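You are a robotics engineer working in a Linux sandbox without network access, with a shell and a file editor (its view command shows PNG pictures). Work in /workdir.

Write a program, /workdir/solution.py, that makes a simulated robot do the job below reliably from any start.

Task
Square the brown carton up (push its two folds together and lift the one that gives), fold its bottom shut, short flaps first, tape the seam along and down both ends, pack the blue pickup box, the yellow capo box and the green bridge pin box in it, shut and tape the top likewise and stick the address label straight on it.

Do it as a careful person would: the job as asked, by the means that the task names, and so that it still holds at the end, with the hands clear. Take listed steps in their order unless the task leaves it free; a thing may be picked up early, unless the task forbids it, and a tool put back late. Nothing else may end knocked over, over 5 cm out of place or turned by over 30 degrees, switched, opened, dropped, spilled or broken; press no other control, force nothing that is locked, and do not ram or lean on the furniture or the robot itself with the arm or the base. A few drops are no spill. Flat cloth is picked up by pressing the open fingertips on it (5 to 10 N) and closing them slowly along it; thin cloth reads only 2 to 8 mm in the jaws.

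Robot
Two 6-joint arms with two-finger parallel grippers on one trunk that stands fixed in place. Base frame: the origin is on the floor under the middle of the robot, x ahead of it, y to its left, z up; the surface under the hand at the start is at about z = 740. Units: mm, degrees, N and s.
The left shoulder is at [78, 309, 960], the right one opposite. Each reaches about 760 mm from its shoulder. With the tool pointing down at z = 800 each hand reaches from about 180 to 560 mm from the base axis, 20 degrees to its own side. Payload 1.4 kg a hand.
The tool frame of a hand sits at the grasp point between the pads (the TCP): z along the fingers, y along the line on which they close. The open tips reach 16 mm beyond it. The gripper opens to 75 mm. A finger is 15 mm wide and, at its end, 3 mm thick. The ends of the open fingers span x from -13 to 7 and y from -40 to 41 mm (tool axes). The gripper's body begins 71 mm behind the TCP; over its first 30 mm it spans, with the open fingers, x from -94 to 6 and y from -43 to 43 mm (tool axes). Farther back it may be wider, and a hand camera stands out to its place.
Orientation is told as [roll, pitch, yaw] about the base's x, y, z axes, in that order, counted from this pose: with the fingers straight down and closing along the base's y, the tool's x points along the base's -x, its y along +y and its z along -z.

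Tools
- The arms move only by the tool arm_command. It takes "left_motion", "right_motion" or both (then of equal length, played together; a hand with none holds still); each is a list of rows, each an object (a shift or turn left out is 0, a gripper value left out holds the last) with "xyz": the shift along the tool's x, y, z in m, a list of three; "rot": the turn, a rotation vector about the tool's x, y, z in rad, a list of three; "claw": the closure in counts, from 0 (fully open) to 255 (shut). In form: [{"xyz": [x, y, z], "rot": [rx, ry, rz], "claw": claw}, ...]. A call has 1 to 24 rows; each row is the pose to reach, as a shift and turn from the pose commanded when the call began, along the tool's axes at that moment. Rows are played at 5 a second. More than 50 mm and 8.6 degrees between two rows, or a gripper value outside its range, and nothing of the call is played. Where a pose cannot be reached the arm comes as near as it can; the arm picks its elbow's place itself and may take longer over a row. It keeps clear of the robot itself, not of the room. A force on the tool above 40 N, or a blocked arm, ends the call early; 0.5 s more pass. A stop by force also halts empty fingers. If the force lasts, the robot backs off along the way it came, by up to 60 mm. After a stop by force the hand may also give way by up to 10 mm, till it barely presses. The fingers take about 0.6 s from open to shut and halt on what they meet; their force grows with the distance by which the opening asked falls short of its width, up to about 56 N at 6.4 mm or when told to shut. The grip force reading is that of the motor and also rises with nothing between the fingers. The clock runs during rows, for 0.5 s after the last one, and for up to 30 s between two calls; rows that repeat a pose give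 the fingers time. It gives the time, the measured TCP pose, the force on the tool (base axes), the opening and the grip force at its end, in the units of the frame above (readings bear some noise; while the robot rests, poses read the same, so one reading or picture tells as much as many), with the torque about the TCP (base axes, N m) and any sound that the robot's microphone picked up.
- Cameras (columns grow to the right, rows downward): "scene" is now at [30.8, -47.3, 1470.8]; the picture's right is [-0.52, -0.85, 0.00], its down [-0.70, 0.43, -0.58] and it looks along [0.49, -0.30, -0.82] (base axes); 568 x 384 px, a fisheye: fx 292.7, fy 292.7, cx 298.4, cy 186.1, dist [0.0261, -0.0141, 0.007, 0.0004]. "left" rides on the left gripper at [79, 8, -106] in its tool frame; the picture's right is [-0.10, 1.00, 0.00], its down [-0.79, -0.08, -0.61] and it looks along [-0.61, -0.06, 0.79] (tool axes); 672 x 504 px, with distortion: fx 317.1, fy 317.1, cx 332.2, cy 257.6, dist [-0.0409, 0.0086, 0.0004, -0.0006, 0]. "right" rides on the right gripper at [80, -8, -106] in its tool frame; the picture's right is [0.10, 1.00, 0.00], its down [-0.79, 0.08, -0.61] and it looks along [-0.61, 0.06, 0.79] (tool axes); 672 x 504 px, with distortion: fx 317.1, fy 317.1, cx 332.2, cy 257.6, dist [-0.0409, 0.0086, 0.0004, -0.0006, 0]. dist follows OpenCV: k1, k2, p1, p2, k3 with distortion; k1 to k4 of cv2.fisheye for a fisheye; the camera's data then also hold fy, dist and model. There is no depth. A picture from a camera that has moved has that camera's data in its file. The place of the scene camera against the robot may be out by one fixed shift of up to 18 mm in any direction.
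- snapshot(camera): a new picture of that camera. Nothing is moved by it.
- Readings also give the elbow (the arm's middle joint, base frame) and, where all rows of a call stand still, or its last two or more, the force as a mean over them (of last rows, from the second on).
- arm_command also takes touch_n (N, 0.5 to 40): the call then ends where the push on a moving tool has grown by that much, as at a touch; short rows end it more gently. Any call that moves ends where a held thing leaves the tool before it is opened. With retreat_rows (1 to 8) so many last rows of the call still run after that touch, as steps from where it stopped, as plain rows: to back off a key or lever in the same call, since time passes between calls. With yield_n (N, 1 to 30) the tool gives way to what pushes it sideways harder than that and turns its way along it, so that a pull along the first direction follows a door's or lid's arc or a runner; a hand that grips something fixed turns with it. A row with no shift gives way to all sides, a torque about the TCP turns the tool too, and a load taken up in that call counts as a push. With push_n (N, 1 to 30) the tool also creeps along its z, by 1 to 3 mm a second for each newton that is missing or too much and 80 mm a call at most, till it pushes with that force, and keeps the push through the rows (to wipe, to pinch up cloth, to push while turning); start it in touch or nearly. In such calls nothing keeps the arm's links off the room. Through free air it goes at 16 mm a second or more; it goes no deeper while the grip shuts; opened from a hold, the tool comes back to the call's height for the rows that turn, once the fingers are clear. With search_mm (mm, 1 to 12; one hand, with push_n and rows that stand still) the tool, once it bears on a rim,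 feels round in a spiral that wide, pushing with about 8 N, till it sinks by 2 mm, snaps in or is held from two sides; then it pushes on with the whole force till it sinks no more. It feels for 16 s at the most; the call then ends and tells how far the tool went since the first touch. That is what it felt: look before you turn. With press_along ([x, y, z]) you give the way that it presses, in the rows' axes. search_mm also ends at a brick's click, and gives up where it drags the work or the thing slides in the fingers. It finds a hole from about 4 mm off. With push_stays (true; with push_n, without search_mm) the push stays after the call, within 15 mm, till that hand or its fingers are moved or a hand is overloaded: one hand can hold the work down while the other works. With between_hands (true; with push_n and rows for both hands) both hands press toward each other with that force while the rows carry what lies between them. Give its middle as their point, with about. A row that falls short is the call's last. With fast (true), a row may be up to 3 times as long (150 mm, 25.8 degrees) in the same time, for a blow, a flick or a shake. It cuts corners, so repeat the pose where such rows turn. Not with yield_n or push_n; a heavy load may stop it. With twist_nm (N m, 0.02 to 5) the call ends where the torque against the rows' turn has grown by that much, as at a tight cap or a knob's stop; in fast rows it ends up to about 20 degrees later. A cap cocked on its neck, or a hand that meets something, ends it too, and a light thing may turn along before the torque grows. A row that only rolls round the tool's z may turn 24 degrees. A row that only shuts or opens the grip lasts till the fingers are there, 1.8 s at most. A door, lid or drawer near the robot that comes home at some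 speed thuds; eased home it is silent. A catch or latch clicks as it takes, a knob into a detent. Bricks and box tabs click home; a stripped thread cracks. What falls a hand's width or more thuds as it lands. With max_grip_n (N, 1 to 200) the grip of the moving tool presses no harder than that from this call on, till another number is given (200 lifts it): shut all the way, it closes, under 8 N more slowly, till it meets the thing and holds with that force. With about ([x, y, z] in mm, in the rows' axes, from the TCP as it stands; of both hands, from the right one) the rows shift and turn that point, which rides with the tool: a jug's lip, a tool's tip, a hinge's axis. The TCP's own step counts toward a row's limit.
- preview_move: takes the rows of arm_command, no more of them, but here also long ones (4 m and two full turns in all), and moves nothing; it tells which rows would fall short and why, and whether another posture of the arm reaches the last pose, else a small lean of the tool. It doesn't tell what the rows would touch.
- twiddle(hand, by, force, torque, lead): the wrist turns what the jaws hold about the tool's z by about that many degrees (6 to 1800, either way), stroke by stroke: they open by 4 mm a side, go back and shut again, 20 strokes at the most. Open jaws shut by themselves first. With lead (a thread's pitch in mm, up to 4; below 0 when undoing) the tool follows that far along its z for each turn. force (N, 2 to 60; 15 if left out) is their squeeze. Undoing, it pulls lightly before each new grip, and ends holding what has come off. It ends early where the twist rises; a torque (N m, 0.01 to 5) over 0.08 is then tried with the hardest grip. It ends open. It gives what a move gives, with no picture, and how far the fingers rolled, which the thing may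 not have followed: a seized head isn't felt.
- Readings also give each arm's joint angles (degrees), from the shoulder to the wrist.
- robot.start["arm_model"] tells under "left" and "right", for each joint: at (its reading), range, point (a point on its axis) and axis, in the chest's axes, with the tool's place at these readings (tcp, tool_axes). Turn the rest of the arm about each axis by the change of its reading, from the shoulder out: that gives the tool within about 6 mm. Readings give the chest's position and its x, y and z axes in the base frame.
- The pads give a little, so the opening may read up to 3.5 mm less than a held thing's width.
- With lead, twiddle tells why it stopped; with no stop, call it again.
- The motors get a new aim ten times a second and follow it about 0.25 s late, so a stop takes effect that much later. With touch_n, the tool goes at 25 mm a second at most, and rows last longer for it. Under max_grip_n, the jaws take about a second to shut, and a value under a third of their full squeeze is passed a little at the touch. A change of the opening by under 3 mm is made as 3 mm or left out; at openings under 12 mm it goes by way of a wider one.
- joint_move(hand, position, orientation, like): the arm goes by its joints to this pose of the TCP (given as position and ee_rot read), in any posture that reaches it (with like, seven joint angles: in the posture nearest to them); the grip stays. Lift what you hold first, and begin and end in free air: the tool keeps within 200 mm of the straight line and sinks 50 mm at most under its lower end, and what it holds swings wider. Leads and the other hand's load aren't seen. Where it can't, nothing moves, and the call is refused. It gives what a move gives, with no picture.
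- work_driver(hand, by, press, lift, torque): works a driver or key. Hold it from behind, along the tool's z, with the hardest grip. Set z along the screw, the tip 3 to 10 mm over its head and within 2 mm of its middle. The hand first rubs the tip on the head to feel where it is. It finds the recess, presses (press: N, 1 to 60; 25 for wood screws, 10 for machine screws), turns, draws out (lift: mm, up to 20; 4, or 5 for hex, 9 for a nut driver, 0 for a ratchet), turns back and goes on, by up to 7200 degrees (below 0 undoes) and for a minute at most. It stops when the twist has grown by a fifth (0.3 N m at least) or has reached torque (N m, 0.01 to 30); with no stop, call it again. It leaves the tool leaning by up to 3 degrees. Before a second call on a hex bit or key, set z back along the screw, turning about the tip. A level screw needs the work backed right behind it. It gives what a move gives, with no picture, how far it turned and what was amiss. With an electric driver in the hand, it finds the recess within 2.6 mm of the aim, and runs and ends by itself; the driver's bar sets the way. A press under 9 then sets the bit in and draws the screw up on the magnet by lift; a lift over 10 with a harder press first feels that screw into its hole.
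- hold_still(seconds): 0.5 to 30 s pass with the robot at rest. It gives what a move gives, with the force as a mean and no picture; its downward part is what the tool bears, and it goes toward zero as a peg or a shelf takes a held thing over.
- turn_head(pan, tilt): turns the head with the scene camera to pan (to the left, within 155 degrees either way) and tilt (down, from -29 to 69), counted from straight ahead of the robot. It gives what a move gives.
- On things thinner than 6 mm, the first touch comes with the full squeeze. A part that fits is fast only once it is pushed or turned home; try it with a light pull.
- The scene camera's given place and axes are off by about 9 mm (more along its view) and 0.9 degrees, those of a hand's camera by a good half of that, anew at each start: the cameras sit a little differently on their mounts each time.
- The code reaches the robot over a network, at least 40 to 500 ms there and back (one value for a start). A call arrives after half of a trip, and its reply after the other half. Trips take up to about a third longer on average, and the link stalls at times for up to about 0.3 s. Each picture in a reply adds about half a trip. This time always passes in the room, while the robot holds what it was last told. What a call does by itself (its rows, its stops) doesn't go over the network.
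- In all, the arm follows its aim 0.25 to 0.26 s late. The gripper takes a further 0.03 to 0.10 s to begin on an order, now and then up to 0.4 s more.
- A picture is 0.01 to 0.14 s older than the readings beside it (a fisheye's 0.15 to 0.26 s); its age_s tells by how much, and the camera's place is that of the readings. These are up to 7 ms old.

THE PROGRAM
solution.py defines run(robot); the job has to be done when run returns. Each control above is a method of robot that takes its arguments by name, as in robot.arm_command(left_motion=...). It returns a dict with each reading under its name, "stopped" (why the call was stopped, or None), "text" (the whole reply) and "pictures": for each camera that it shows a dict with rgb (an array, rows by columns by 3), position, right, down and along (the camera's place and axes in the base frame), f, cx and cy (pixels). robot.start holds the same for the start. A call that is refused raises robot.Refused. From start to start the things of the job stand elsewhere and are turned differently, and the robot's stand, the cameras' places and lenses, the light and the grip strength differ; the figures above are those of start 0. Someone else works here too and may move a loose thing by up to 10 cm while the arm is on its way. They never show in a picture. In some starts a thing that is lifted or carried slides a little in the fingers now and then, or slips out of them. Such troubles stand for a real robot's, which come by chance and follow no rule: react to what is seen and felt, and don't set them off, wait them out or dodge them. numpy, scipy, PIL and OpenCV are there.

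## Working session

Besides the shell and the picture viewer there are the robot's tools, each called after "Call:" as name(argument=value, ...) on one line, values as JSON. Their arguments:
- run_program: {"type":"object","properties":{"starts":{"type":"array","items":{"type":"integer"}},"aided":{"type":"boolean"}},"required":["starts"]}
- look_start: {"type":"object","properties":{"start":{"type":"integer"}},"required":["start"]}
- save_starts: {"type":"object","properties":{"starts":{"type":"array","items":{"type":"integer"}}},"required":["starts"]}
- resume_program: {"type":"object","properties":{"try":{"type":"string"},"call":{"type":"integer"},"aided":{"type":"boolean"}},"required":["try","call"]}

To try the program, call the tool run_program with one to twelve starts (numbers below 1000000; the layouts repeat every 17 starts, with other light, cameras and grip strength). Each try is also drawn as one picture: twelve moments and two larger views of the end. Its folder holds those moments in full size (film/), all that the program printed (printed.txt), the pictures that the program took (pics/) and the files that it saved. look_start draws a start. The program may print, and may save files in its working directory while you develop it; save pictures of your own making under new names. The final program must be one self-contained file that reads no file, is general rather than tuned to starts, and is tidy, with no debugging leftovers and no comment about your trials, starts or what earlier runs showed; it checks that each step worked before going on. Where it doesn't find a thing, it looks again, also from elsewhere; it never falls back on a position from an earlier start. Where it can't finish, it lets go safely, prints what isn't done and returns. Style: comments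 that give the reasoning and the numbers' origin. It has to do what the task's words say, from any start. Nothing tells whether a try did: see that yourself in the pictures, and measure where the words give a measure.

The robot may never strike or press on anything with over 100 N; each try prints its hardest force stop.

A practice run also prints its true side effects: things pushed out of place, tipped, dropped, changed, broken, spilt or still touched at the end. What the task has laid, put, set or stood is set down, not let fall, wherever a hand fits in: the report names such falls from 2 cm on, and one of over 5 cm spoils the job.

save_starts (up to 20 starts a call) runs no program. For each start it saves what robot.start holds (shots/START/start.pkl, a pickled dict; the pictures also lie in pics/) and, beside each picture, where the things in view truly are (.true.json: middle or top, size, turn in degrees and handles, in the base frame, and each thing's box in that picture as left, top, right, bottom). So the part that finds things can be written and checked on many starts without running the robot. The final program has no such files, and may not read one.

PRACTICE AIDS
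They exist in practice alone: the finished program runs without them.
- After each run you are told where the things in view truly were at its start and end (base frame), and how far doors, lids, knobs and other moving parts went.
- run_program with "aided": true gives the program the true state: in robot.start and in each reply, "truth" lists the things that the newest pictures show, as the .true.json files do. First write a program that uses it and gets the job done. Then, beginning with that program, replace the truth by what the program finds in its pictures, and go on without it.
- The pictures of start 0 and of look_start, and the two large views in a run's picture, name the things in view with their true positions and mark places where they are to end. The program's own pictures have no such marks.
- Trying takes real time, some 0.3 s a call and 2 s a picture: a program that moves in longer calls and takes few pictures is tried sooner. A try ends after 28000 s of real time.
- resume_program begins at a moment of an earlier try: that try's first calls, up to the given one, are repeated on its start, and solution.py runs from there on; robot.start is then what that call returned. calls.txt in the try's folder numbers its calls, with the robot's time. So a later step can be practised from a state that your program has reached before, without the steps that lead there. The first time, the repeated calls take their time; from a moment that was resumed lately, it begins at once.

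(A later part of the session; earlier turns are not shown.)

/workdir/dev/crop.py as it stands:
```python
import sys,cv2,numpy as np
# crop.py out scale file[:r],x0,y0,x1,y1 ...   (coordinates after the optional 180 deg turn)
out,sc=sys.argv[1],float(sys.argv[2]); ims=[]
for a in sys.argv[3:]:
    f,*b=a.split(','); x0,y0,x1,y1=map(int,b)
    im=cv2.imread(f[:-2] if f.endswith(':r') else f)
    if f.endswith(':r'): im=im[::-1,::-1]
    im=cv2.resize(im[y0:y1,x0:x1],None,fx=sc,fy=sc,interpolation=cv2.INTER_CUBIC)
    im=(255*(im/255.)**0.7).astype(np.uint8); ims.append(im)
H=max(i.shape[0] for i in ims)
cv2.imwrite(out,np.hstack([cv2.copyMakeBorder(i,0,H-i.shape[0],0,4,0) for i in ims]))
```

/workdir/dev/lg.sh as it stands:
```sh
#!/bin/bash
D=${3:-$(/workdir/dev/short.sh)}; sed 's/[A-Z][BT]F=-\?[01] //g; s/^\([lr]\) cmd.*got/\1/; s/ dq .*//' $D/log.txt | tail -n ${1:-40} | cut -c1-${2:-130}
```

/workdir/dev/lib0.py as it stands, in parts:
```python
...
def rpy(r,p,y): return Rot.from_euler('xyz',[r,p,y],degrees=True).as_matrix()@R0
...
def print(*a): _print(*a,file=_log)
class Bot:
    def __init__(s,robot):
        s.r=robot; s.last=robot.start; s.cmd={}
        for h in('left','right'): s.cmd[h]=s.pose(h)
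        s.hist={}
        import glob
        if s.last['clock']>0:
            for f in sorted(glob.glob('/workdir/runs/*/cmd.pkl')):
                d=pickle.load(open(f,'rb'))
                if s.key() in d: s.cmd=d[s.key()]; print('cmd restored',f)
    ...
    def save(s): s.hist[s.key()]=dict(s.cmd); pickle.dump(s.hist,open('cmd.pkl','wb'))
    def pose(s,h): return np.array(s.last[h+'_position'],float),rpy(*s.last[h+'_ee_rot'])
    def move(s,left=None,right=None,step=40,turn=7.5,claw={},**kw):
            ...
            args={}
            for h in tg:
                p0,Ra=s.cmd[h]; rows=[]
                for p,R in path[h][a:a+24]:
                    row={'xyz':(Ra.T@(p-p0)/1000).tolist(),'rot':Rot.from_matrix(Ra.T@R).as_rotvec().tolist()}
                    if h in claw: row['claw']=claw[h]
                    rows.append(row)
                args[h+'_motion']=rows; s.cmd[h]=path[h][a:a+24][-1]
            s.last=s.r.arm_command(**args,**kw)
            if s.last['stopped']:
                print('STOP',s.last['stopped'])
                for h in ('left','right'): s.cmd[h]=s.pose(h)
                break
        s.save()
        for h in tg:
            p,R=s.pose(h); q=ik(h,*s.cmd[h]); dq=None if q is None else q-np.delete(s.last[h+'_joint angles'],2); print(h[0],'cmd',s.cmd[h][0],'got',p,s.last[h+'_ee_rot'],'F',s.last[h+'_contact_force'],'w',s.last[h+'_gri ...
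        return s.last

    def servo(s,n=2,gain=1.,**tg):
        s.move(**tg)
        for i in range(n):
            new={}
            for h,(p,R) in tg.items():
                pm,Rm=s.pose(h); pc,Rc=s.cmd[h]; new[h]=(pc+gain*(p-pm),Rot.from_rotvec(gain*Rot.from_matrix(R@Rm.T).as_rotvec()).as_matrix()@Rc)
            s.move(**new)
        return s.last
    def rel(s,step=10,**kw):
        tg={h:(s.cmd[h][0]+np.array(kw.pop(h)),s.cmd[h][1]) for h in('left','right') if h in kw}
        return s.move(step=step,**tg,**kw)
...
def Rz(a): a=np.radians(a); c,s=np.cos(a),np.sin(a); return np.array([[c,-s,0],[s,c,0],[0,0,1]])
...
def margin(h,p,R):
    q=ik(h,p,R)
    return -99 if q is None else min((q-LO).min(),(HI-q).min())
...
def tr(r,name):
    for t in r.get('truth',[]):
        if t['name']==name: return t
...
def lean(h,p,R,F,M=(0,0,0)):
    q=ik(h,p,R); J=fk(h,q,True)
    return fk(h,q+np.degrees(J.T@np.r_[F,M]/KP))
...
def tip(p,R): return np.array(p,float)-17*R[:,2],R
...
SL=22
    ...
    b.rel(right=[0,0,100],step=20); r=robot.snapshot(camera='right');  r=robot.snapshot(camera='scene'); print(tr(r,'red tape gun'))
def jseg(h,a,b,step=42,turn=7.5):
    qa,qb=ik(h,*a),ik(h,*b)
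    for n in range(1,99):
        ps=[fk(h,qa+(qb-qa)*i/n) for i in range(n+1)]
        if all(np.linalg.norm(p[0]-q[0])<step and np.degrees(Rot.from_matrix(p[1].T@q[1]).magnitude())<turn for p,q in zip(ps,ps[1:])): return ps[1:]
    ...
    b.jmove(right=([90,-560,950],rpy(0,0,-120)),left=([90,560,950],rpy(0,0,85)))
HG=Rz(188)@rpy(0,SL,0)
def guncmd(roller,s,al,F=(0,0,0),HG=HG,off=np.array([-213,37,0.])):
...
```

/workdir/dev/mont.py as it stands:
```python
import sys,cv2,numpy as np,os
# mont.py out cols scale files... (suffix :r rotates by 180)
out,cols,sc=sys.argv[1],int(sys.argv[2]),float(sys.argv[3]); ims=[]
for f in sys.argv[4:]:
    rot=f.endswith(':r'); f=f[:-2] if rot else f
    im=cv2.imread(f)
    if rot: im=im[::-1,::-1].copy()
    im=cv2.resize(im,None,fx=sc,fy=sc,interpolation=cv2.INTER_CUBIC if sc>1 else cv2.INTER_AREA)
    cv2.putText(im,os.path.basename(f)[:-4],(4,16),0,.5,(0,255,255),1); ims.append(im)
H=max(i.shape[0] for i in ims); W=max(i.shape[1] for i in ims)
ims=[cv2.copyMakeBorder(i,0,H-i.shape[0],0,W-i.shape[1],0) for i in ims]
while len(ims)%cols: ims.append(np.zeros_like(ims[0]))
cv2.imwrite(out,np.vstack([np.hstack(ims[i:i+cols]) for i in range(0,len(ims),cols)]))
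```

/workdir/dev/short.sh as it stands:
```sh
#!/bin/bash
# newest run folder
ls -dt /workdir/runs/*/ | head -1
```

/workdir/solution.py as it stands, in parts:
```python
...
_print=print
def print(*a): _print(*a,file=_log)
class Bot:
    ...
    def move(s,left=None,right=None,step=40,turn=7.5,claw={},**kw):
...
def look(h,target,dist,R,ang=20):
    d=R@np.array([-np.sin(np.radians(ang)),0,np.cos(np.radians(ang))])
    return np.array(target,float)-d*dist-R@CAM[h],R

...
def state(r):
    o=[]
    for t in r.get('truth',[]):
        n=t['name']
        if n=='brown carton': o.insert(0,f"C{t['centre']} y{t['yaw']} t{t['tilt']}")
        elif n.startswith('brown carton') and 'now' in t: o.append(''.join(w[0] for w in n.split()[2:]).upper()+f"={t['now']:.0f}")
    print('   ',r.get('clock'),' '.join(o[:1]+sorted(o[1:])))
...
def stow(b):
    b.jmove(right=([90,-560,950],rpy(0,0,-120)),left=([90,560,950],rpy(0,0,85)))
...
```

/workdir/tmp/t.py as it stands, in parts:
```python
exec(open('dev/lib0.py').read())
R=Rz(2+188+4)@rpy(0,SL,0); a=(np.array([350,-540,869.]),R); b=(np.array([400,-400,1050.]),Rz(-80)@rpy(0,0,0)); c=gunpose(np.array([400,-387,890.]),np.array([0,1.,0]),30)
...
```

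View /workdir/tmp/m.png

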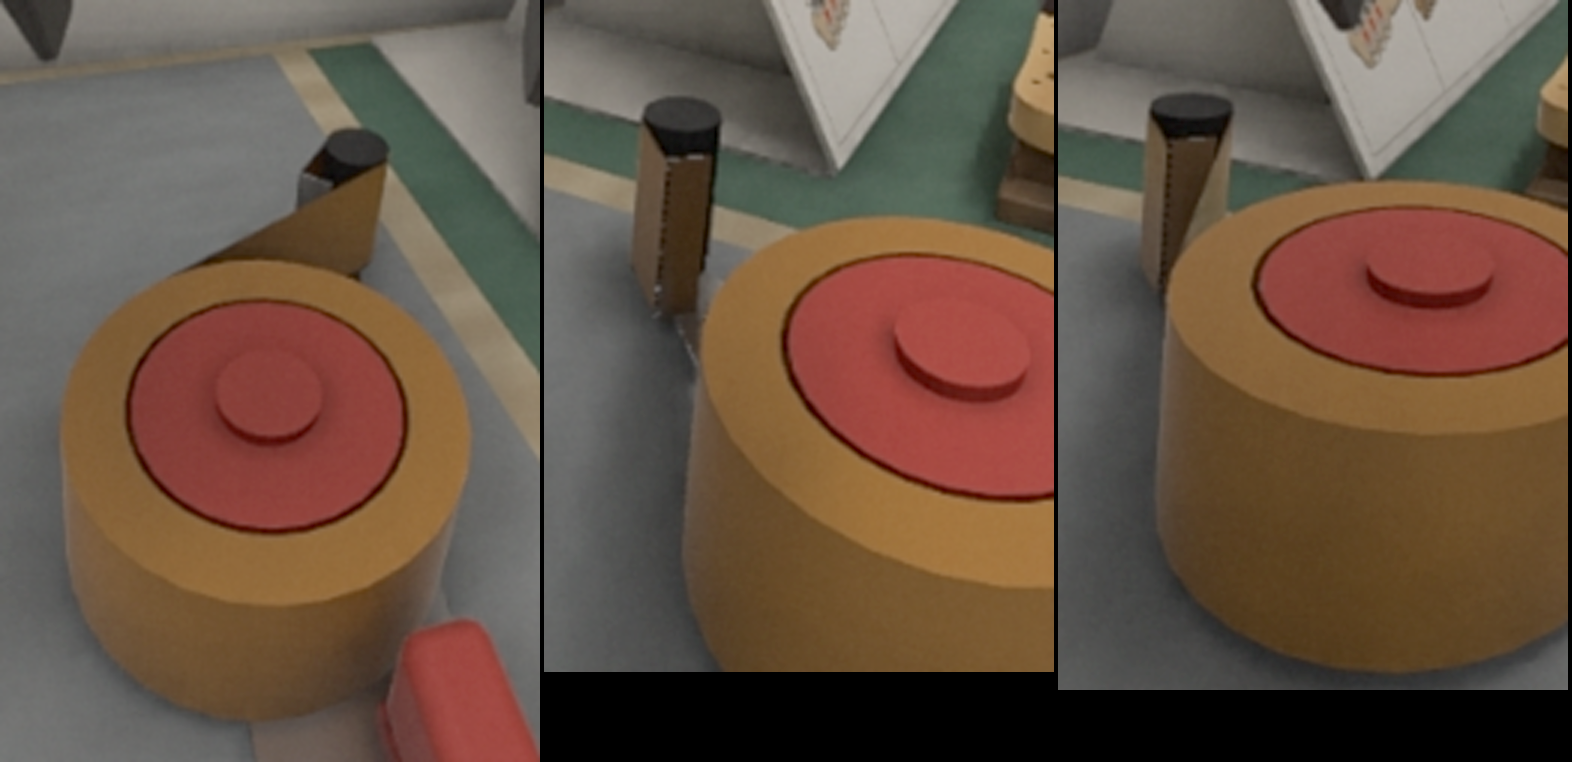

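```bash
cd /workdir; python - <<'E'
s=open('dev/lib0.py').read()
old=s[s.index("        s.hist={}"):s.index("    def pose(s,h)")]
new='''        s.hist={}; s.n=N0
        if CMD0 is not None: s.cmd={h:(np.array(p),np.array(R)) for h,(p,R) in CMD0.items()}
        for name in ('arm_command','snapshot','turn_head','hold_still','joint_move'):
            def wrap(f):
                def g(**kw):
                    s.n+=1; return f(**kw)
                return g
            setattr(s,name,wrap(getattr(robot,name)))
    def save(s): s.hist[s.n]=dict(s.cmd); pickle.dump(s.hist,open('cmd.pkl','wb'))
    def snap(s,cam,tag=''):
        r=s.snapshot(camera=cam); cv2.imwrite(f'v{s.n:03d}{cam[0]}{tag}.jpg',r['pictures'][cam]['rgb'][::(1 if cam=='scene' else -1),::(1 if cam=='scene' else -1),::-1],[1,93]); return r
'''
s=s.replace(old,new).replace('s.r.arm_command','s.arm_command')
s=s.replace("print(h[0],'cmd'","print(s.n,h[0],'cmd'")
s=s.replace('class Bot:','N0=0; CMD0=None\nclass Bot:')
s=s[:s.index('SL=22')]+s[s.index('def jseg'):s.index('HG=Rz(188)')]
s+='''SL=22
HG=Rz(180)@rpy(0,SL,0)
OFF=np.array([-211,34,0.])
def gunframe(s,al,cant=0):
    a=np.radians(al); gx=-np.sin(a)*s-np.cos(a)*Z; gy=-np.cos(a)*s+np.sin(a)*Z
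    return Rot.from_rotvec(np.radians(cant)*s).as_matrix()@np.array([gx,gy,np.cross(gx,gy)]).T
def guncmd(roller,s,al,F=(0,0,0),cant=0):
    G=gunframe(s,al,cant); roller=np.array(roller,float)
    p=roller+G@OFF; R=G@HG; W=np.array([0,0,4.2]); F=np.array(F,float)
    return lean('right',p,R,F+W,np.cross(G@[80,25,0],W)/1000+np.cross(roller-p,F)/1000)
def gunnow(b,r=None):
    p,R=b.pose('right'); G=R@HG.T; o='   roller',p-G@OFF,'gz',G[:,2]*100,'al',round(np.degrees(np.arctan2(-G[1,0],-G[2,0])),1),'tilt',round(np.degrees(np.arccos(G[2,2])),1)
    g=tr(r or b.last,'red tape gun')
    if g: o+=('TRUE tilt',g['tilt'],'yaw',g['yaw'],'true-read: handle',np.array(g['handles'][0])-(p+G@[-25,0,0]),'centre',np.array(g['centre'])-(p+G@[68.4,18.3,0]))
    print(*o)
def grab_gun(b):
    g={'yaw':2,'handles':[[327,-545.5,769]]}
    for d in range(0,40,2):
        R=Rz(g['yaw']+180+d)@rpy(0,SL,0); p=np.array(g['handles'][0])+Rz(g['yaw'])@[25,0,0]
        if min(margin('right',p,R),margin('right',p+Z*90,R))>2: break
    print('misalign',d)
    b.jmove(right=(p+Z*90,R),claw={'right':40}); b.servo(right=(p+Z*40,R),n=1)
    b.rel(right=[0,0,-40])
    b.play(right=[b.cmd['right']]*5,claw={'right':255})
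    b.rel(right=[0,0,100],step=20)
'''
open('dev/lib1.py','w').write(s)
E
cat > dev/mk.py <<'E'
# mk.py [run call] < experiment   -> solution.py
import sys,pickle,os
lib=open('/workdir/dev/lib1.py').read()
if len(sys.argv)>2:
    h=pickle.load(open(f'/workdir/runs/{sys.argv[1]}/cmd.pkl','rb')); n=int(sys.argv[2]); c=h[max(k for k in h if k<=n)]
    lib=lib.replace('N0=0; CMD0=None',f'N0={n}; CMD0='+repr({k:(list(map(float,p)),R.tolist()) for k,(p,R) in c.items()}))
open('/workdir/solution.py','w').write(lib+sys.stdin.read())
E
ls runs/023_start11 runs/025_start11; sed -n '/^def run/,$p' runs/023_start11/solution.py
```

```text
runs/023_start11:
calls.txt
film
film.png
log.txt
pics
printed.txt
solution.py

runs/025_start11:
calls.txt
cmd.pkl
film
film.png
log.txt
pics
printed.txt
solution.py
def run(robot):
    b=Bot(robot); z=Z
    robot.turn_head(pan=-25,tilt=55)
    b.move(right=([260,-450,980],rpy(0,0,-40)),left=([260,450,980],rpy(0,0,40))); b.move(right=([90,-560,950],rpy(0,0,-120)),left=([90,560,950],rpy(0,0,85)))
    r=robot.snapshot(camera='scene'); c=tr(r,'brown carton'); state(r)
    y=c['yaw']; u=Rz(y)[:,0]; v=Rz(y)[:,1];  o=np.array(c['centre']); o[2]=740
    P=lambda a,bb,cc: o+a*u+bb*v+cc*z
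    grab_gun(b,robot)
    b.jmove(right=([400,-400,1050],Rz(-80)@rpy(0,0,0)))
    b.jmove(right=gunpose(P(230,0,150),-u,30))
    s=-u
    b.move(right=gunpose(P(230,0,80),s,30),turn=6); robot.snapshot(camera='scene')
    RL=Rz(y)@rpy(0,-35,0)
    b.jmove(left=tip(P(-60,0,180),RL)); robot.snapshot(camera='left')
    b.move(left=tip(P(-60,0,25),RL)); b.move(left=tip(P(-60,0,0),RL),step=5); b.move(left=lean('left',b.pose('left')[0],RL,-z*8))
    robot.snapshot(camera='left')
    for hgt in (50,30,15,0): b.move(right=gunpose(P(230,0,hgt),s,30),step=5)
    robot.snapshot(camera='left')
    for a in (200,170,140,110):
        r=b.move(right=gunpose(P(a,0,0),s,30),step=6); robot.snapshot(camera='left'); print(r['right_wrist_torque'],r['text'][-300:] if 'sound' in r['text'] or 'micro' in r['text'] else '')
    r=robot.snapshot(camera='scene'); print([t for t in r['truth'] if 'tape' in t['name']])
```

```bash
cd /workdir; python dev/mk.py <<'E'
def run(robot):
    b=Bot(robot); z=Z
    b.turn_head(pan=-25,tilt=55)
    stow(b)
    r=b.snap('scene'); c=tr(r,'brown carton'); state(r)
    y=c['yaw']; u=Rz(y)[:,0]; v=Rz(y)[:,1];  o=np.array(c['centre']); o[2]=740
    print(c)
    P=lambda a,bb,cc: o+a*u+bb*v+cc*z
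    grab_gun(b)
    s=-u
    b.jmove(right=([400,-400,1050],Rz(-80)@rpy(0,0,0)))
    b.jmove(right=guncmd(P(200,0,150),s,20))
    b.move(right=guncmd(P(200,0,60),s,20),turn=6); r=b.snap('scene'); gunnow(b,r)
    print('want',P(200,0,60))
    for i,(tg,R) in enumerate([(P(200,0,80),Rz(-40)@rpy(0,-25,0)),(P(200,0,80),Rz(-65)@rpy(0,-35,0)),(P(200,0,80),Rz(-90)@rpy(0,-40,0))]):
        pp=look('left',tg,270,R,ang=25); print(pp[0],margin('left',*pp))
        if margin('left',*pp)>0:
            b.jmove(left=pp); r=b.snap('left'); gunnow(b,r)
E
python - <<'E'
exec(open('/workdir/solution.py').read().replace("print(*a,file=_log)","print(*a)"))
y=-86;o=np.array([386,-157,740.]);u=Rz(y)[:,0];v=Rz(y)[:,1]
for yaw in (-20,-40,-65,-90):
  for p in (-15,-25,-40,-50):
    pp=look('left',o+200*u+80*Z,270,Rz(yaw)@rpy(0,p,0),ang=25); print(yaw,p,pp[0],margin('left',*pp))
E
```

```text
-20 -15 [ 331.6 -340.2  944.9] -99
-20 -25 [ 312.2 -333.1  930.9] -99
-20 -40 [ 288.2 -324.3  903.7] -99
-20 -50 [ 276.2 -320.   882.3] -99
-40 -15 [ 341.3 -317.8  944.9] -99
-40 -25 [ 325.5 -304.5  930.9] -99
-40 -40 [ 305.9 -288.   903.7] -99
-40 -50 [ 296.1 -279.8  882.3] 53.747930265683266
-65 -15 [ 363.2 -296.6  944.9] -99
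-65 -25 [ 354.5 -277.9  930.9] -99
-65 -40 [ 343.7 -254.7  903.7] 33.50719789130723
-65 -50 [ 338.3 -243.1  882.3] 71.18849716996596
-90 -15 [ 392.  -286.7  944.9] -99
-90 -25 [ 392.  -266.1  930.9] -99
-90 -40 [ 392.  -240.5  903.7] -99
-90 -50 [ 392.  -227.7  882.3] 51.454149876688454
```

```bash
cd /workdir; python dev/mk.py <<'E'
def run(robot):
    b=Bot(robot); z=Z
    b.turn_head(pan=-25,tilt=55)
    stow(b)
    r=b.snap('scene'); c=tr(r,'brown carton'); state(r)
    y=c['yaw']; u=Rz(y)[:,0]; v=Rz(y)[:,1];  o=np.array(c['centre']); o[2]=740
    print(c)
    P=lambda a,bb,cc: o+a*u+bb*v+cc*z
    grab_gun(b)
    s=-u
    b.jmove(right=([400,-400,1050],Rz(-80)@rpy(0,0,0)))
    b.jmove(right=guncmd(P(200,0,150),s,20))
    b.move(right=guncmd(P(200,0,60),s,20),turn=6); r=b.snap('scene'); gunnow(b,r)
    print('want',P(200,0,60))
    b.jmove(left=([300,100,1000],Rz(-70)@rpy(0,-40,0)))
    for i,(tg,R) in enumerate([(P(200,0,70),Rz(-86)@rpy(0,-50,0)),(P(200,0,70),Rz(-55)@rpy(0,-55,0))]):
        pp=look('left',tg,260,R,ang=33); print(pp[0],margin('left',*pp))
        if margin('left',*pp)>0:
            b.jmove(left=pp); r=b.snap('left'); gunnow(b,r)
E
```

```text
(no output)
```

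Call:
run_program(starts=[11], aided=true)

```text
start 11: the program ran to its end; ended at 36 s after 18 calls; force stops 0; side effects: order gun is still touched; picture: runs/026_start11/film.png
truly, at the start (base frame, mm): brown carton middle [386.0, -157.0, 742.0], turned -86.0 degrees; blue pickup box middle [261.0, 81.0, 758.0], turned 111.0 degrees; brown carton inside top [342.0, -160.0, 818.0], turned -86.0 degrees; yellow capo box middle [411.0, 72.0, 754.0], turned 136.0 degrees; green bridge pin box middle [453.0, 190.0, 753.0], turned 128.0 degrees; address label middle [584.0, 97.0, 815.0], turned -85.0 degrees; knurled brass nut middle [256.0, 400.0, 756.0], turned -90.0 degrees; chrome dome knob middle [310.0, 410.0, 749.0], turned -90.0 degrees; knurled brass nut middle [256.0, 350.0, 756.0], turned -90.0 degrees; new potentiometer middle [363.0, 417.0, 758.0], turned -90.0 degrees; chrome dome knob middle [310.0, 350.0, 749.0], turned -90.0 degrees; nut rail middle [256.0, 350.0, 747.0], turned -90.0 degrees; brown carton left bottom flap middle [299.0, -128.0, 748.0], turned to 0.0 degrees (shut 90.0, open 0.0); brown carton front bottom flap middle [298.0, -163.0, 742.0], turned to 0.0 degrees (shut 90.0, open 0.0); new potentiometer middle [363.0, 349.0, 758.0], turned -90.0 degrees; knurled brass nut middle [256.0, 300.0, 756.0], turned -90.0 degrees
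truly, at the end (base frame, mm): brown carton middle [386.0, -157.0, 742.0], turned -86.0 degrees; blue pickup box middle [261.0, 81.0, 758.0], turned 111.0 degrees; brown carton inside top [342.0, -160.0, 818.0], turned -86.0 degrees; yellow capo box middle [411.0, 72.0, 754.0], turned 136.0 degrees; green bridge pin box middle [453.0, 190.0, 753.0], turned 128.0 degrees; address label middle [584.0, 97.0, 815.0], turned -85.0 degrees; brown carton back bottom flap middle [307.0, -313.0, 751.0], turned to 0.0 degrees (shut 90.0, open 0.0); red tape gun middle [391.0, -357.0, 953.0], turned -96.0 degrees; brown carton back wall middle [396.0, -307.0, 751.0], turned to 178.0 degrees (shut 90.0, open 0.0); brown carton front bottom flap middle [298.0, -163.0, 742.0], turned to 0.0 degrees (shut 90.0, open 0.0); brown carton left bottom flap middle [299.0, -128.0, 748.0], turned to 0.0 degrees (shut 90.0, open 0.0); brown carton left wall middle [384.0, -122.0, 748.0], turned to 2.0 degrees (shut 90.0, open 0.0); brown carton back top flap middle [485.0, -301.0, 751.0], turned to 0.0 degrees (shut 90.0, open 0.0); brown carton front top flap middle [475.0, -152.0, 742.0], turned to 0.0 degrees (shut 90.0, open 0.0); brown carton left top flap middle [469.0, -117.0, 748.0], turned to 0.0 degrees (shut 90.0, open 0.0); carton leaflet middle [675.0, -206.0, 873.0], turned -86.0 degrees
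truly, parts that move: brown carton left bottom flap turns from 90 (shut) to 0 (open) degrees: 0 at the start, 0 to 0 on the way, 0 at the end; brown carton front bottom flap turns from 90 (shut) to 0 (open) degrees: 0 at the start, 0 to 0 on the way, 0 at the end; brown carton back bottom flap turns from 90 (shut) to 0 (open) degrees: 0 at the start, 0 to 0 on the way, 0 at the end; brown carton back wall turns from 90 (shut) to 0 (open) degrees: 178 at the start, 178 to 178 on the way, 178 at the end; brown carton back top flap turns from 90 (shut) to 0 (open) degrees: 0 at the start, 0 to 0 on the way, 0 at the end; brown carton front top flap turns from 90 (shut) to 0 (open) degrees: 0 at the start, 0 to 0 on the way, 0 at the end; brown carton left wall turns from 90 (shut) to 0 (open) degrees: 2 at the start, 2 to 2 on the way, 2 at the end; brown carton left top flap turns from 90 (shut) to 0 (open) degrees: 0 at the start, 0 to 0 on the way, 0 at the end
```

```bash
cd /workdir; dev/lg.sh 30 260; D=$(dev/short.sh); ls $D; python dev/mont.py tmp/m.png 2 1.0 $D/v*l.jpg
```

```text
2 l cmd [ 90. 560. 950.] got [ 91.  559.2 954.1] [0.2, -0.4, 84.2] F [0.7, -0.2, 1.1] w 75.2
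2 r cmd [  90. -560.  950.] got [  89.7 -557.9  949.6] [-0.3, 0.3, -119.5] F [0.6, -2.4, 0.2] w 75.2
    None C[386.0, -157.0, 742.0] y-86.0 t0
{'name': 'brown carton', 'centre': [386.0, -157.0, 742.0], 'size': [220.0, 101.0, 4.0], 'yaw': -86.0, 'tilt': 0, 'foot_top_z': [740.0, 743.0]}
misalign 10
4 r cmd [ 352.  -544.6  859. ] got [ 349.1 -546.1  864. ] [1.0, 21.4, -167.8] F [-0.7, 0.2, 0.5] w 63.2
5 r cmd [ 352.  -544.6  809. ] got [ 353. -548.  814.] [0.9, 21.8, -167.6] F [-0.6, 0.1, 0.8] w 63.2
6 r cmd [ 351.  -541.3  804. ] got [ 351.9 -544.9  807.8] [-0.1, 21.9, -167.9] F [-0.2, 0.1, 1.0] w 63.2
7 r cmd [ 351.  -541.3  764. ] got [ 351.5 -545.4  768.4] [0.0, 21.9, -167.9] F [0.1, -0.5, 0.5] w 63.2
8 r cmd [ 351.  -541.3  764. ] got [ 352.6 -547.6  766.9] [0.6, 22.0, -168.0] F [0.4, -0.8, 1.1] w 21.6
9 r cmd [ 351.  -541.3  864. ] got [ 338.1 -535.8  843.7] [-2.9, 17.9, -169.5] F [-0.8, -0.8, -4.9] w 21.6
UNREACHABLE right [  7.   11.4  15.9  20.3  24.8  23.6  18.7  13.8   8.8   3.9  -1.   -5.9
 -10.8]
11 r cmd [ 405.4 -319.1 1135.8] got [ 399.2 -315.2 1102.6] [-43.5, -61.2, 43.6] F [1.1, -0.5, -3.5] w 21.6
12 r cmd [ 409.1 -318.9 1045.7] got [ 398.4 -316.8 1018.4] [-44.6, -61.4, 44.5] F [-0.5, -0.1, -2.8] w 21.6
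   roller [ 403.7 -355.4  808.3] gz [-99.8  -6.8  -1.3] al 19.6 tilt 90.7 TRUE tilt 87 yaw -95.0 true-read: handle [-3.5  1.4 -6.9] centre [-9.9 -0.1 -6.1]
want [ 400.  -356.5  800. ]
14 l cmd [ 300.  100. 1000.] got [ 303.1  100.4 1000.2] [0.0, -39.3, -69.1] F [0.3, -0.4, -0.4] w 75.2
[ 383.2 -231.3  834.1] 60.57472054777001
15 l cmd [ 383.2 -231.3  834.1] got [ 387.1 -230.7  835.8] [0.5, -49.6, -86.2] F [-3.1, 3.6, 0.1] w 75.2
   roller [ 403.8 -355.2  808.1] gz [-99.8  -6.9  -1.3] al 19.6 tilt 90.7 TRUE tilt 87 yaw -96.0 true-read: handle [-4.5  1.2 -7.7] centre [-10.9  -0.3  -6.9]
[ 320.2 -256.5  823. ] 66.38973593772367
17 l cmd [ 320.2 -256.5  823. ] got [ 319.7 -254.4  811.2] [0.6, -53.8, -56.1] F [1.3, -2.6, -1.9] w 75.2
   roller [ 403.8 -354.9  807.9] gz [-99.8  -6.9  -1.3] al 19.6 tilt 90.7 TRUE tilt 86 yaw -96.0 true-read: handle [-4.5  0.9 -7.5] centre [-10.9  -0.6  -6.7]
calls.txt
cmd.pkl
film
film.png
log.txt
pics
printed.txt
solution.py
v003s.jpg
v013s.jpg
v016l.jpg
v018l.jpg
```

View /workdir/tmp/m.png

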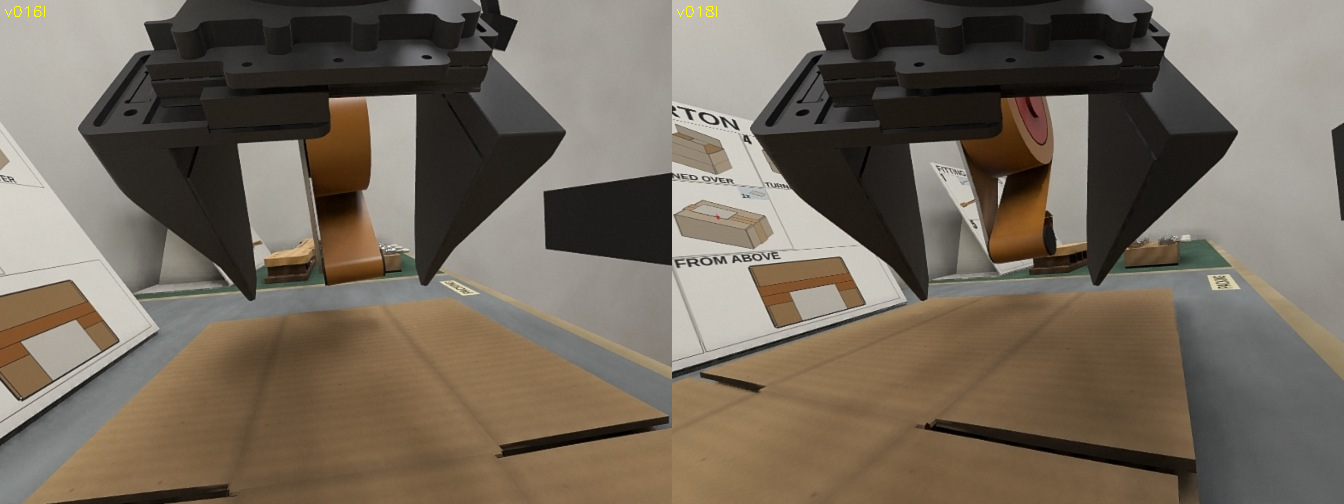

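```bash
cd /workdir; python dev/mk.py 026_start11 17 <<'E'
def run(robot):
    b=Bot(robot); z=Z
    y=-86; u=Rz(y)[:,0]; v=Rz(y)[:,1];  o=np.array([386,-157,740.]); s=-u
    P=lambda a,bb,cc: o+a*u+bb*v+cc*z
    RL=Rz(y)@rpy(0,-40,0)
    b.move(left=tip(P(-20,-20,60),RL)); b.move(left=tip(P(-20,-20,25),RL)); b.move(left=tip(P(-20,-20,5),RL),step=5); b.move(left=lean('left',b.pose('left')[0],RL,-z*10))
    C=-3.5; al=20
    def g(a,h,F=0,al=al,step=5,n=0):
        b.move(right=guncmd(P(a,15,h),s,al,-z*F,C),step=step,turn=4)
        if n: b.play(right=[b.cmd['right']]*n)
    def see(tag):
        r=b.snap('left',tag); gunnow(b,r); print([t for t in r['truth'] if 'tape' in t['name'] and 'gun' not in t['name']], [l for l in b.last['text'].split('\n') if 'sound' in l or 'hear' in l])
    g(220,40); see('a'); g(220,15); see('b'); g(220,15,4); g(220,15,10,n=5); see('c')
    g(200,15,10); see('d'); g(170,15,10); see('e'); g(170,60); see('f')
    b.snap('scene')
E
```

```text
(no output)
```

Call:
resume_program(try="026_start11", call=17, aided=true)

```text
start 11: the program ran to its end; ended at 65 s after 20 calls; force stops 0; side effects: order carton left is still touched; order carton left bottom is still touched; order gun is still touched; picture: runs/027_start11/film.png
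truly, at the start (base frame, mm): brown carton middle [386.0, -157.0, 742.0], turned -86.0 degrees; blue pickup box middle [261.0, 81.0, 758.0], turned 111.0 degrees; brown carton inside top [342.0, -160.0, 818.0], turned -86.0 degrees; yellow capo box middle [411.0, 72.0, 754.0], turned 136.0 degrees; green bridge pin box middle [453.0, 190.0, 753.0], turned 128.0 degrees; address label middle [584.0, 97.0, 815.0], turned -85.0 degrees; knurled brass nut middle [256.0, 400.0, 756.0], turned -90.0 degrees; chrome dome knob middle [310.0, 410.0, 749.0], turned -90.0 degrees; knurled brass nut middle [256.0, 350.0, 756.0], turned -90.0 degrees; new potentiometer middle [363.0, 417.0, 758.0], turned -90.0 degrees; chrome dome knob middle [310.0, 350.0, 749.0], turned -90.0 degrees; nut rail middle [256.0, 350.0, 747.0], turned -90.0 degrees; brown carton left bottom flap middle [299.0, -128.0, 748.0], turned to 0.0 degrees (shut 90.0, open 0.0); brown carton front bottom flap middle [298.0, -163.0, 742.0], turned to 0.0 degrees (shut 90.0, open 0.0); new potentiometer middle [363.0, 349.0, 758.0], turned -90.0 degrees; knurled brass nut middle [256.0, 300.0, 756.0], turned -90.0 degrees
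truly, at the end (base frame, mm): brown carton middle [386.0, -157.0, 742.0], turned -86.0 degrees; blue pickup box middle [261.0, 81.0, 758.0], turned 111.0 degrees; brown carton inside top [342.0, -160.0, 818.0], turned -86.0 degrees; yellow capo box middle [411.0, 72.0, 754.0], turned 136.0 degrees; address label middle [584.0, 97.0, 815.0], turned -85.0 degrees; brown carton left wall middle [384.0, -122.0, 748.0], turned to 2.0 degrees (shut 90.0, open 0.0); brown carton left bottom flap middle [299.0, -128.0, 748.0], turned to 0.3 degrees (shut 90.0, open 0.0); brown carton front bottom flap middle [298.0, -163.0, 742.0], turned to 0.0 degrees (shut 90.0, open 0.0); red tape gun middle [391.0, -328.0, 938.0], turned -90.0 degrees; brown carton left top flap middle [469.0, -117.0, 748.0], turned to 0.0 degrees (shut 90.0, open 0.0); brown carton front top flap middle [475.0, -152.0, 742.0], turned to 0.0 degrees (shut 90.0, open 0.0); brown carton back wall middle [396.0, -307.0, 751.0], turned to 178.0 degrees (shut 90.0, open 0.0); brown carton back bottom flap middle [307.0, -313.0, 751.0], turned to 0.0 degrees (shut 90.0, open 0.0); brown carton back top flap middle [485.0, -301.0, 751.0], turned to 0.0 degrees (shut 90.0, open 0.0); carton leaflet middle [675.0, -206.0, 873.0], turned -86.0 degrees; label feeder middle [610.0, 99.0, 777.0], turned -85.0 degrees
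truly, parts that move: brown carton left bottom flap turns from 90 (shut) to 0 (open) degrees: 0 at the start, 0 to 0.3 on the way, 0.3 at the end; brown carton front bottom flap turns from 90 (shut) to 0 (open) degrees: 0 at the start, 0 to 0.1 on the way, 0 at the end; brown carton back bottom flap turns from 90 (shut) to 0 (open) degrees: 0 at the start, 0 to 0 on the way, 0 at the end; brown carton back wall turns from 90 (shut) to 0 (open) degrees: 178 at the start, 178 to 178 on the way, 178 at the end; brown carton back top flap turns from 90 (shut) to 0 (open) degrees: 0 at the start, 0 to 0 on the way, 0 at the end; brown carton front top flap turns from 90 (shut) to 0 (open) degrees: 0 at the start, 0 to 0 on the way, 0 at the end; brown carton left wall turns from 90 (shut) to 0 (open) degrees: 2 at the start, 2 to 2 on the way, 2 at the end; brown carton left top flap turns from 90 (shut) to 0 (open) degrees: 0 at the start, 0 to 0 on the way, 0 at the end
```

```bash
cd /workdir; dev/lg.sh 34 230; D=$(dev/short.sh); python dev/crop.py tmp/m.png 1.6 $(for f in $D/v*l?.jpg; do echo $f,250,100,420,340; done)
```

```text
18 l cmd [ 363.9 -127.5  813. ] got [ 360.7 -125.3  802.6] [-0.7, -38.8, -85.2] F [-1.4, 0.5, -0.9] w 75.2
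19 l cmd [ 363.9 -127.5  778. ] got [ 368.6 -133.3  792.1] [1.4, -41.0, -86.5] F [-1.0, 0.6, -0.3] w 75.2
20 l cmd [ 363.9 -127.5  758. ] got [ 366.  -131.1  773.1] [0.5, -40.7, -86.1] F [-1.0, 1.1, 2.5] w 75.2
21 l cmd [338.1 -88.9 722.7] got [ 363.7 -130.8  771.2] [0.1, -40.0, -85.9] F [1.6, -2.8, 5.4] w 74.8
22 r cmd [ 413.1 -339.3 1028.4] got [ 402.2 -335.3  996.9] [-50.4, -63.9, 49.6] F [0.2, 0.2, -2.5] w 21.6
   roller [ 420.9 -373.9  787.5] gz [-99.5  -6.7  -7.6] al 19.6 tilt 94.4 TRUE tilt 90 yaw -86.0 true-read: handle [-3.8  1.9 -8.3] centre [-10.3   0.4  -8. ]
[] []
24 r cmd [ 414.2 -339.4 1002.7] got [ 407.2 -337.   981. ] [-54.3, -64.9, 53.2] F [-0.6, 0.0, -2.4] w 21.6
   roller [ 433.  -376.6  772.6] gz [-99.2  -6.9 -11. ] al 20.0 tilt 96.3 TRUE tilt 92 yaw -81.0 true-read: handle [-3.   2.5 -8.3] centre [-9.3  0.3 -8.5]
[] []
26 r cmd [ 401.  -336.7  965.4] got [ 406.1 -337.2  979.1] [-54.5, -64.8, 53.5] F [-1.2, 1.3, 2.8] w 21.6
27 r cmd [ 373.4 -332.3  913.7] got [ 404.9 -335.1  976.5] [-54.0, -64.3, 53.3] F [-1.4, 0.8, 8.0] w 21.6
28 r cmd [ 373.4 -332.3  913.7] got [ 405.  -335.1  976.5] [-54.0, -64.3, 53.3] F [-0.9, 0.7, 8.2] w 21.6
   roller [ 429.4 -376.   768.1] gz [-99.2  -7.6 -10.1] al 20.3 tilt 95.8 TRUE tilt 92 yaw -81.0 true-read: handle [-2.   1.5 -4.8] centre [-6.9 -0.2 -4.2]
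[] []
30 r cmd [ 372.7 -314.6  915. ] got [ 403.6 -322.6  975. ] [-55.3, -62.9, 53.8] F [2.7, -1.1, 6.8] w 21.6
   roller [ 426.1 -369.1  767.6] gz [-99.3  -6.7  -9.3] al 21.8 tilt 95.3 TRUE tilt 92 yaw -83.0 true-read: handle [-1.8  0.4 -5.1] centre [-7.7 -2.2 -4.8]
[] []
32 r cmd [ 372.4 -287.8  917.9] got [ 398.4 -295.4  972. ] [-55.9, -60.9, 54.2] F [-0.1, -1.2, 6.9] w 21.6
   roller [ 417.4 -348.3  765.8] gz [-99.5  -6.7  -7.5] al 23.6 tilt 94.3 TRUE tilt 91 yaw -86.0 true-read: handle [-2.  -1.6 -4.8] centre [-7.5 -4.6 -3. ]
[] []
35 r cmd [ 407.7 -287.4 1044.6] got [ 395.8 -285.8 1003. ] [-47.9, -62.8, 47.6] F [0.4, -0.8, -4.1] w 21.6
   roller [ 408.9 -324.6  793.2] gz [-99.6  -7.1  -4.9] al 19.6 tilt 92.8 TRUE tilt 89 yaw -90.0 true-read: handle [-4.   0.4 -8.5] centre [-10.5  -2.1  -6.9]
[] []
```

View /workdir/tmp/m.png

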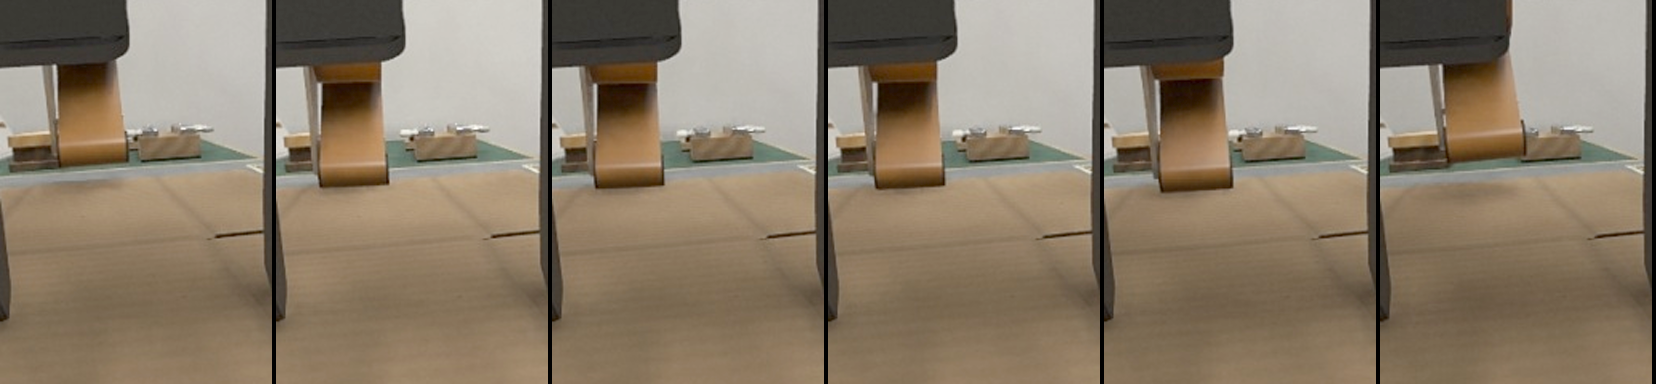

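```bash
cd /workdir; python dev/mk.py 027_start11 35 <<'E'
def run(robot):
    b=Bot(robot); z=Z
    y=-86; u=Rz(y)[:,0]; v=Rz(y)[:,1];  o=np.array([386,-157,740.]); s=-u
    P=lambda a,bb,cc: o+a*u+bb*v+cc*z
    C=-3.5
    def g(a,h,F,al,step=6,n=0):
        b.move(right=guncmd(P(a,5,h),s,al,-z*F,C),step=step,turn=4)
        if n: b.play(right=[b.cmd['right']]*n)
    def see(tag):
        r=b.snap('left',tag); gunnow(b,r); print([t for t in r['truth'] if 'tape' in t['name'] and 'gun' not in t['name']], [l for l in b.last['text'].split('\n') if 'sound' in l or 'hear' in l])
    for al,F,a0,a1 in ((-20,8,230,150),(-36,8,230,150),(0,18,230,130),(0,10,130,230),(50,10,250,190)):
        g(a0,70,0,al,step=30); g(a0,18,0,al); g(a0,18,F,al,step=10,n=3); gunnow(b); g(a1,18,F,al); gunnow(b); g(a1,70,0,al,step=15); see('a')
    print(b.last['text'])
    b.snap('scene')
E
python - <<'E'
exec(open('/workdir/solution.py').read().replace("print(*a,file=_log)","print(*a)"))
y=-86;o=np.array([386,-157,740.]);u=Rz(y)[:,0];v=Rz(y)[:,1]
for al in (-40,-36,-20,0,20,50,70,80):
    print(al,[round(margin('right',*guncmd(o+a*u+18*Z,-u,al,-Z*10,-3.5))) for a in (130,150,190,230,250)])
E
```

```text
-40 [30, 29, 26, 24, 23]
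-36 [29, 31, 28, 26, 25]
-20 [21, 24, 31, 35, 34]
0 [15, 16, 19, 24, 26]
20 [15, 14, 12, 13, 14]
50 [25, 22, 15, 9, 7]
70 [10, 5, -4, -13, -17]
80 [-13, -16, -23, -30, -33]
```

Call:
resume_program(try="027_start11", call=35, aided=true)

```text
start 11: the program ran to its end; ended at 137 s after 36 calls; force stops 0; side effects: order gun is still touched; picture: runs/028_start11/film.png
truly, at the start (base frame, mm): brown carton middle [386.0, -157.0, 742.0], turned -86.0 degrees; blue pickup box middle [261.0, 81.0, 758.0], turned 111.0 degrees; brown carton inside top [342.0, -160.0, 818.0], turned -86.0 degrees; yellow capo box middle [411.0, 72.0, 754.0], turned 136.0 degrees; green bridge pin box middle [453.0, 190.0, 753.0], turned 128.0 degrees; address label middle [584.0, 97.0, 815.0], turned -85.0 degrees; knurled brass nut middle [256.0, 400.0, 756.0], turned -90.0 degrees; chrome dome knob middle [310.0, 410.0, 749.0], turned -90.0 degrees; knurled brass nut middle [256.0, 350.0, 756.0], turned -90.0 degrees; new potentiometer middle [363.0, 417.0, 758.0], turned -90.0 degrees; chrome dome knob middle [310.0, 350.0, 749.0], turned -90.0 degrees; nut rail middle [256.0, 350.0, 747.0], turned -90.0 degrees; brown carton left bottom flap middle [299.0, -128.0, 748.0], turned to 0.0 degrees (shut 90.0, open 0.0); brown carton front bottom flap middle [298.0, -163.0, 742.0], turned to 0.0 degrees (shut 90.0, open 0.0); new potentiometer middle [363.0, 349.0, 758.0], turned -90.0 degrees; knurled brass nut middle [256.0, 300.0, 756.0], turned -90.0 degrees
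truly, at the end (base frame, mm): brown carton middle [386.0, -157.0, 742.0], turned -86.0 degrees; blue pickup box middle [261.0, 81.0, 758.0], turned 111.0 degrees; brown carton inside top [342.0, -160.0, 818.0], turned -86.0 degrees; yellow capo box middle [411.0, 72.0, 754.0], turned 136.0 degrees; address label middle [584.0, 97.0, 815.0], turned -85.0 degrees; brown carton left wall middle [384.0, -122.0, 748.0], turned to 2.0 degrees (shut 90.0, open 0.0); brown carton left bottom flap middle [299.0, -128.0, 748.0], turned to 0.3 degrees (shut 90.0, open 0.0); brown carton front bottom flap middle [297.0, -163.0, 742.0], turned to 0.0 degrees (shut 90.0, open 0.0); red tape gun middle [370.0, -269.0, 928.0], turned -97.0 degrees; brown carton left top flap middle [469.0, -117.0, 748.0], turned to 0.0 degrees (shut 90.0, open 0.0); brown carton front top flap middle [475.0, -151.0, 742.0], turned to 0.0 degrees (shut 90.0, open 0.0); brown carton back wall middle [396.0, -307.0, 751.0], turned to 178.0 degrees (shut 90.0, open 0.0); brown carton back bottom flap middle [307.0, -313.0, 751.0], turned to 0.2 degrees (shut 90.0, open 0.0); brown carton back top flap middle [485.0, -301.0, 751.0], turned to 0.0 degrees (shut 90.0, open 0.0); carton leaflet middle [675.0, -206.0, 873.0], turned -86.0 degrees; label feeder middle [610.0, 99.0, 777.0], turned -85.0 degrees
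truly, parts that move: brown carton left bottom flap turns from 90 (shut) to 0 (open) degrees: 0 at the start, 0 to 0.3 on the way, 0.3 at the end; brown carton front bottom flap turns from 90 (shut) to 0 (open) degrees: 0 at the start, 0 to 0.1 on the way, 0 at the end; brown carton back bottom flap turns from 90 (shut) to 0 (open) degrees: 0 at the start, 0 to 0.2 on the way, 0.2 at the end; brown carton back wall turns from 90 (shut) to 0 (open) degrees: 178 at the start, 178 to 178 on the way, 178 at the end; brown carton left wall turns from 90 (shut) to 0 (open) degrees: 2 at the start, 2 to 2 on the way, 2 at the end; brown carton back top flap turns from 90 (shut) to 0 (open) degrees: 0 at the start, 0 to 0 on the way, 0 at the end; brown carton front top flap turns from 90 (shut) to 0 (open) degrees: 0 at the start, 0 to 0.1 on the way, 0 at the end; brown carton left top flap turns from 90 (shut) to 0 (open) degrees: 0 at the start, 0 to 0 on the way, 0 at the end
```

```bash
cd /workdir; D=$(dev/short.sh); grep -v '^[0-9]* r cmd' $D/log.txt | cut -c1-150; python dev/crop.py tmp/m.png 1.6 $(for f in $D/v*l?.jpg; do echo $f,240,100,430,340; done)
```

```text
   roller [ 415.  -393.   767.1] gz [-99.4  -6.6  -8.5] al -19.3 tilt 94.9 TRUE tilt 92 yaw 89.0 true-read: handle [-0.2  3.7 -4.5] centre [-5.4  6.2 
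   roller [ 421.7 -329.7  769. ] gz [-99.2  -6.  -11.4] al -16.5 tilt 96.5 TRUE tilt 93 yaw 84.0 true-read: handle [-0.9  1.  -5. ] centre [-7.2  3.1 
   roller [ 400.9 -310.4  803.1] gz [-99.6  -6.7  -5.8] al -19.7 tilt 93.3 TRUE tilt 89 yaw 97.0 true-read: handle [-2.1  1.8 -7.8] centre [-9.6  2.6 
[] []
   roller [ 413.  -394.2  766. ] gz [-99.5  -6.4  -7.9] al -35.1 tilt 94.5 TRUE tilt 91 yaw 93.0 true-read: handle [ 1.2  3.5 -4.8] centre [-5.2  6.8 
   roller [ 438.5 -373.6  765.6] gz [-98.6  -3.8 -16.4] al -25.8 tilt 99.4 TRUE tilt 90 yaw 95.0 true-read: handle [ 3.   0.2 -1.8] centre [-13.2   2.
   roller [ 401.3 -308.8  802.8] gz [-99.6  -6.2  -5.8] al -35.7 tilt 93.3 TRUE tilt 85 yaw 104.0 true-read: handle [ 2.4 -1.1 -5.8] centre [-13.2  -0
[] []
   roller [ 405.7 -393.7  757.9] gz [-99.7  -6.2  -5.5] al 0.9 tilt 93.1 TRUE tilt 84 yaw -168.0 true-read: handle [2.4 3.  1.8] centre [-11.9   3.7  
STOP stopped in row 16 (right hand): the arm was blocked; the commanded pose is now the measured one
   roller [ 416.6 -345.3  767.4] gz [-99.5  -3.6  -9.8] al 9.2 tilt 95.6 TRUE tilt 85 yaw -115.0 true-read: handle [ 0.9  1.4 -5.7] centre [-17.1   0.
   roller [ 391.9 -286.6  800.8] gz [-99.7  -6.9  -3.3] al -0.2 tilt 91.9 TRUE tilt 81 yaw -170.0 true-read: handle [-0.5 -0.6 -6.6] centre [-18.8  -2
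[] []
   roller [ 404.2 -290.6  766.9] gz [-99.4  -7.2  -7.9] al 0.7 tilt 94.5 TRUE tilt 84 yaw -159.0 true-read: handle [ 1.3  0.8 -3.7] centre [-15.5   0.
   roller [ 407.3 -372.3  762.5] gz [-99.5  -7.9  -6.8] al -2.0 tilt 93.9 TRUE tilt 84 yaw 165.0 true-read: handle [ 2.3  5.4 -2.8] centre [-14.2   5.
   roller [ 398.9 -385.2  798.3] gz [-99.7  -7.6  -2.8] al -0.3 tilt 91.6 TRUE tilt 81 yaw -178.0 true-read: handle [-0.   2.4 -6.1] centre [-18.    2
[] []
   roller [ 402.7 -397.8  751.4] gz [-99.6  -8.1  -3.9] al 48.7 tilt 92.2 TRUE tilt 85 yaw -97.0 true-read: handle [ 2.   1.5 -3.1] centre [-14.6  -0.
   roller [ 372.3 -364.2  746.6] gz [-99.7  -6.5   3.6] al 52.7 tilt 87.9 TRUE tilt 82 yaw -100.0 true-read: handle [ 1.5 -0.1 -2.4] centre [-14.6  -2
   roller [ 394.3 -340.2  793.6] gz [-99.6  -8.2  -2.4] al 48.3 tilt 91.4 TRUE tilt 84 yaw -97.0 true-read: handle [ 0.7  2.  -4.5] centre [-15.1  -0.
[] []
clock: 136.2
left_position: [365.6, -133.7, 778.6]
left_ee_rot: [0.2, -41.3, -86.2]
left_contact_force: [0.0, 0.1, -0.4]
left_wrist_torque: [-0.02, 0.02, -0.04]
left_grip_width: 75.2
left_grip_force: 0.0
left_joint angles: [50.0, 48.0, 0.0, 90.5, 6.1, 67.3, -28.8]
left_elbow: [199.0, 133.9, 1137.2]
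right_position: [379.2, -205.6, 958.9]
right_ee_rot: [-73.2, -38.6, 67.3]
right_contact_force: [0.7, 0.0, -5.4]
right_wrist_torque: [0.41, -0.1, 0.04]
right_grip_width: 21.6
right_grip_force: 52.1
right_joint angles: [42.6, -8.5, 0.0, 154.5, -34.3, 142.6, -32.5]
right_elbow: [45.9, -313.1, 1221.0]
right joints allow a turn about the tool's z of: [150.0, -80.0]
chest position: [0.1, -0.0, 960.1]
chest axes: [[1.0, 0.0, -0.0001], [0.0, 1.0, 0.0], [0.0001, 0.0, 1.0]]
head pan, tilt: [-25.1, 55.0]
stops so far: 1
```

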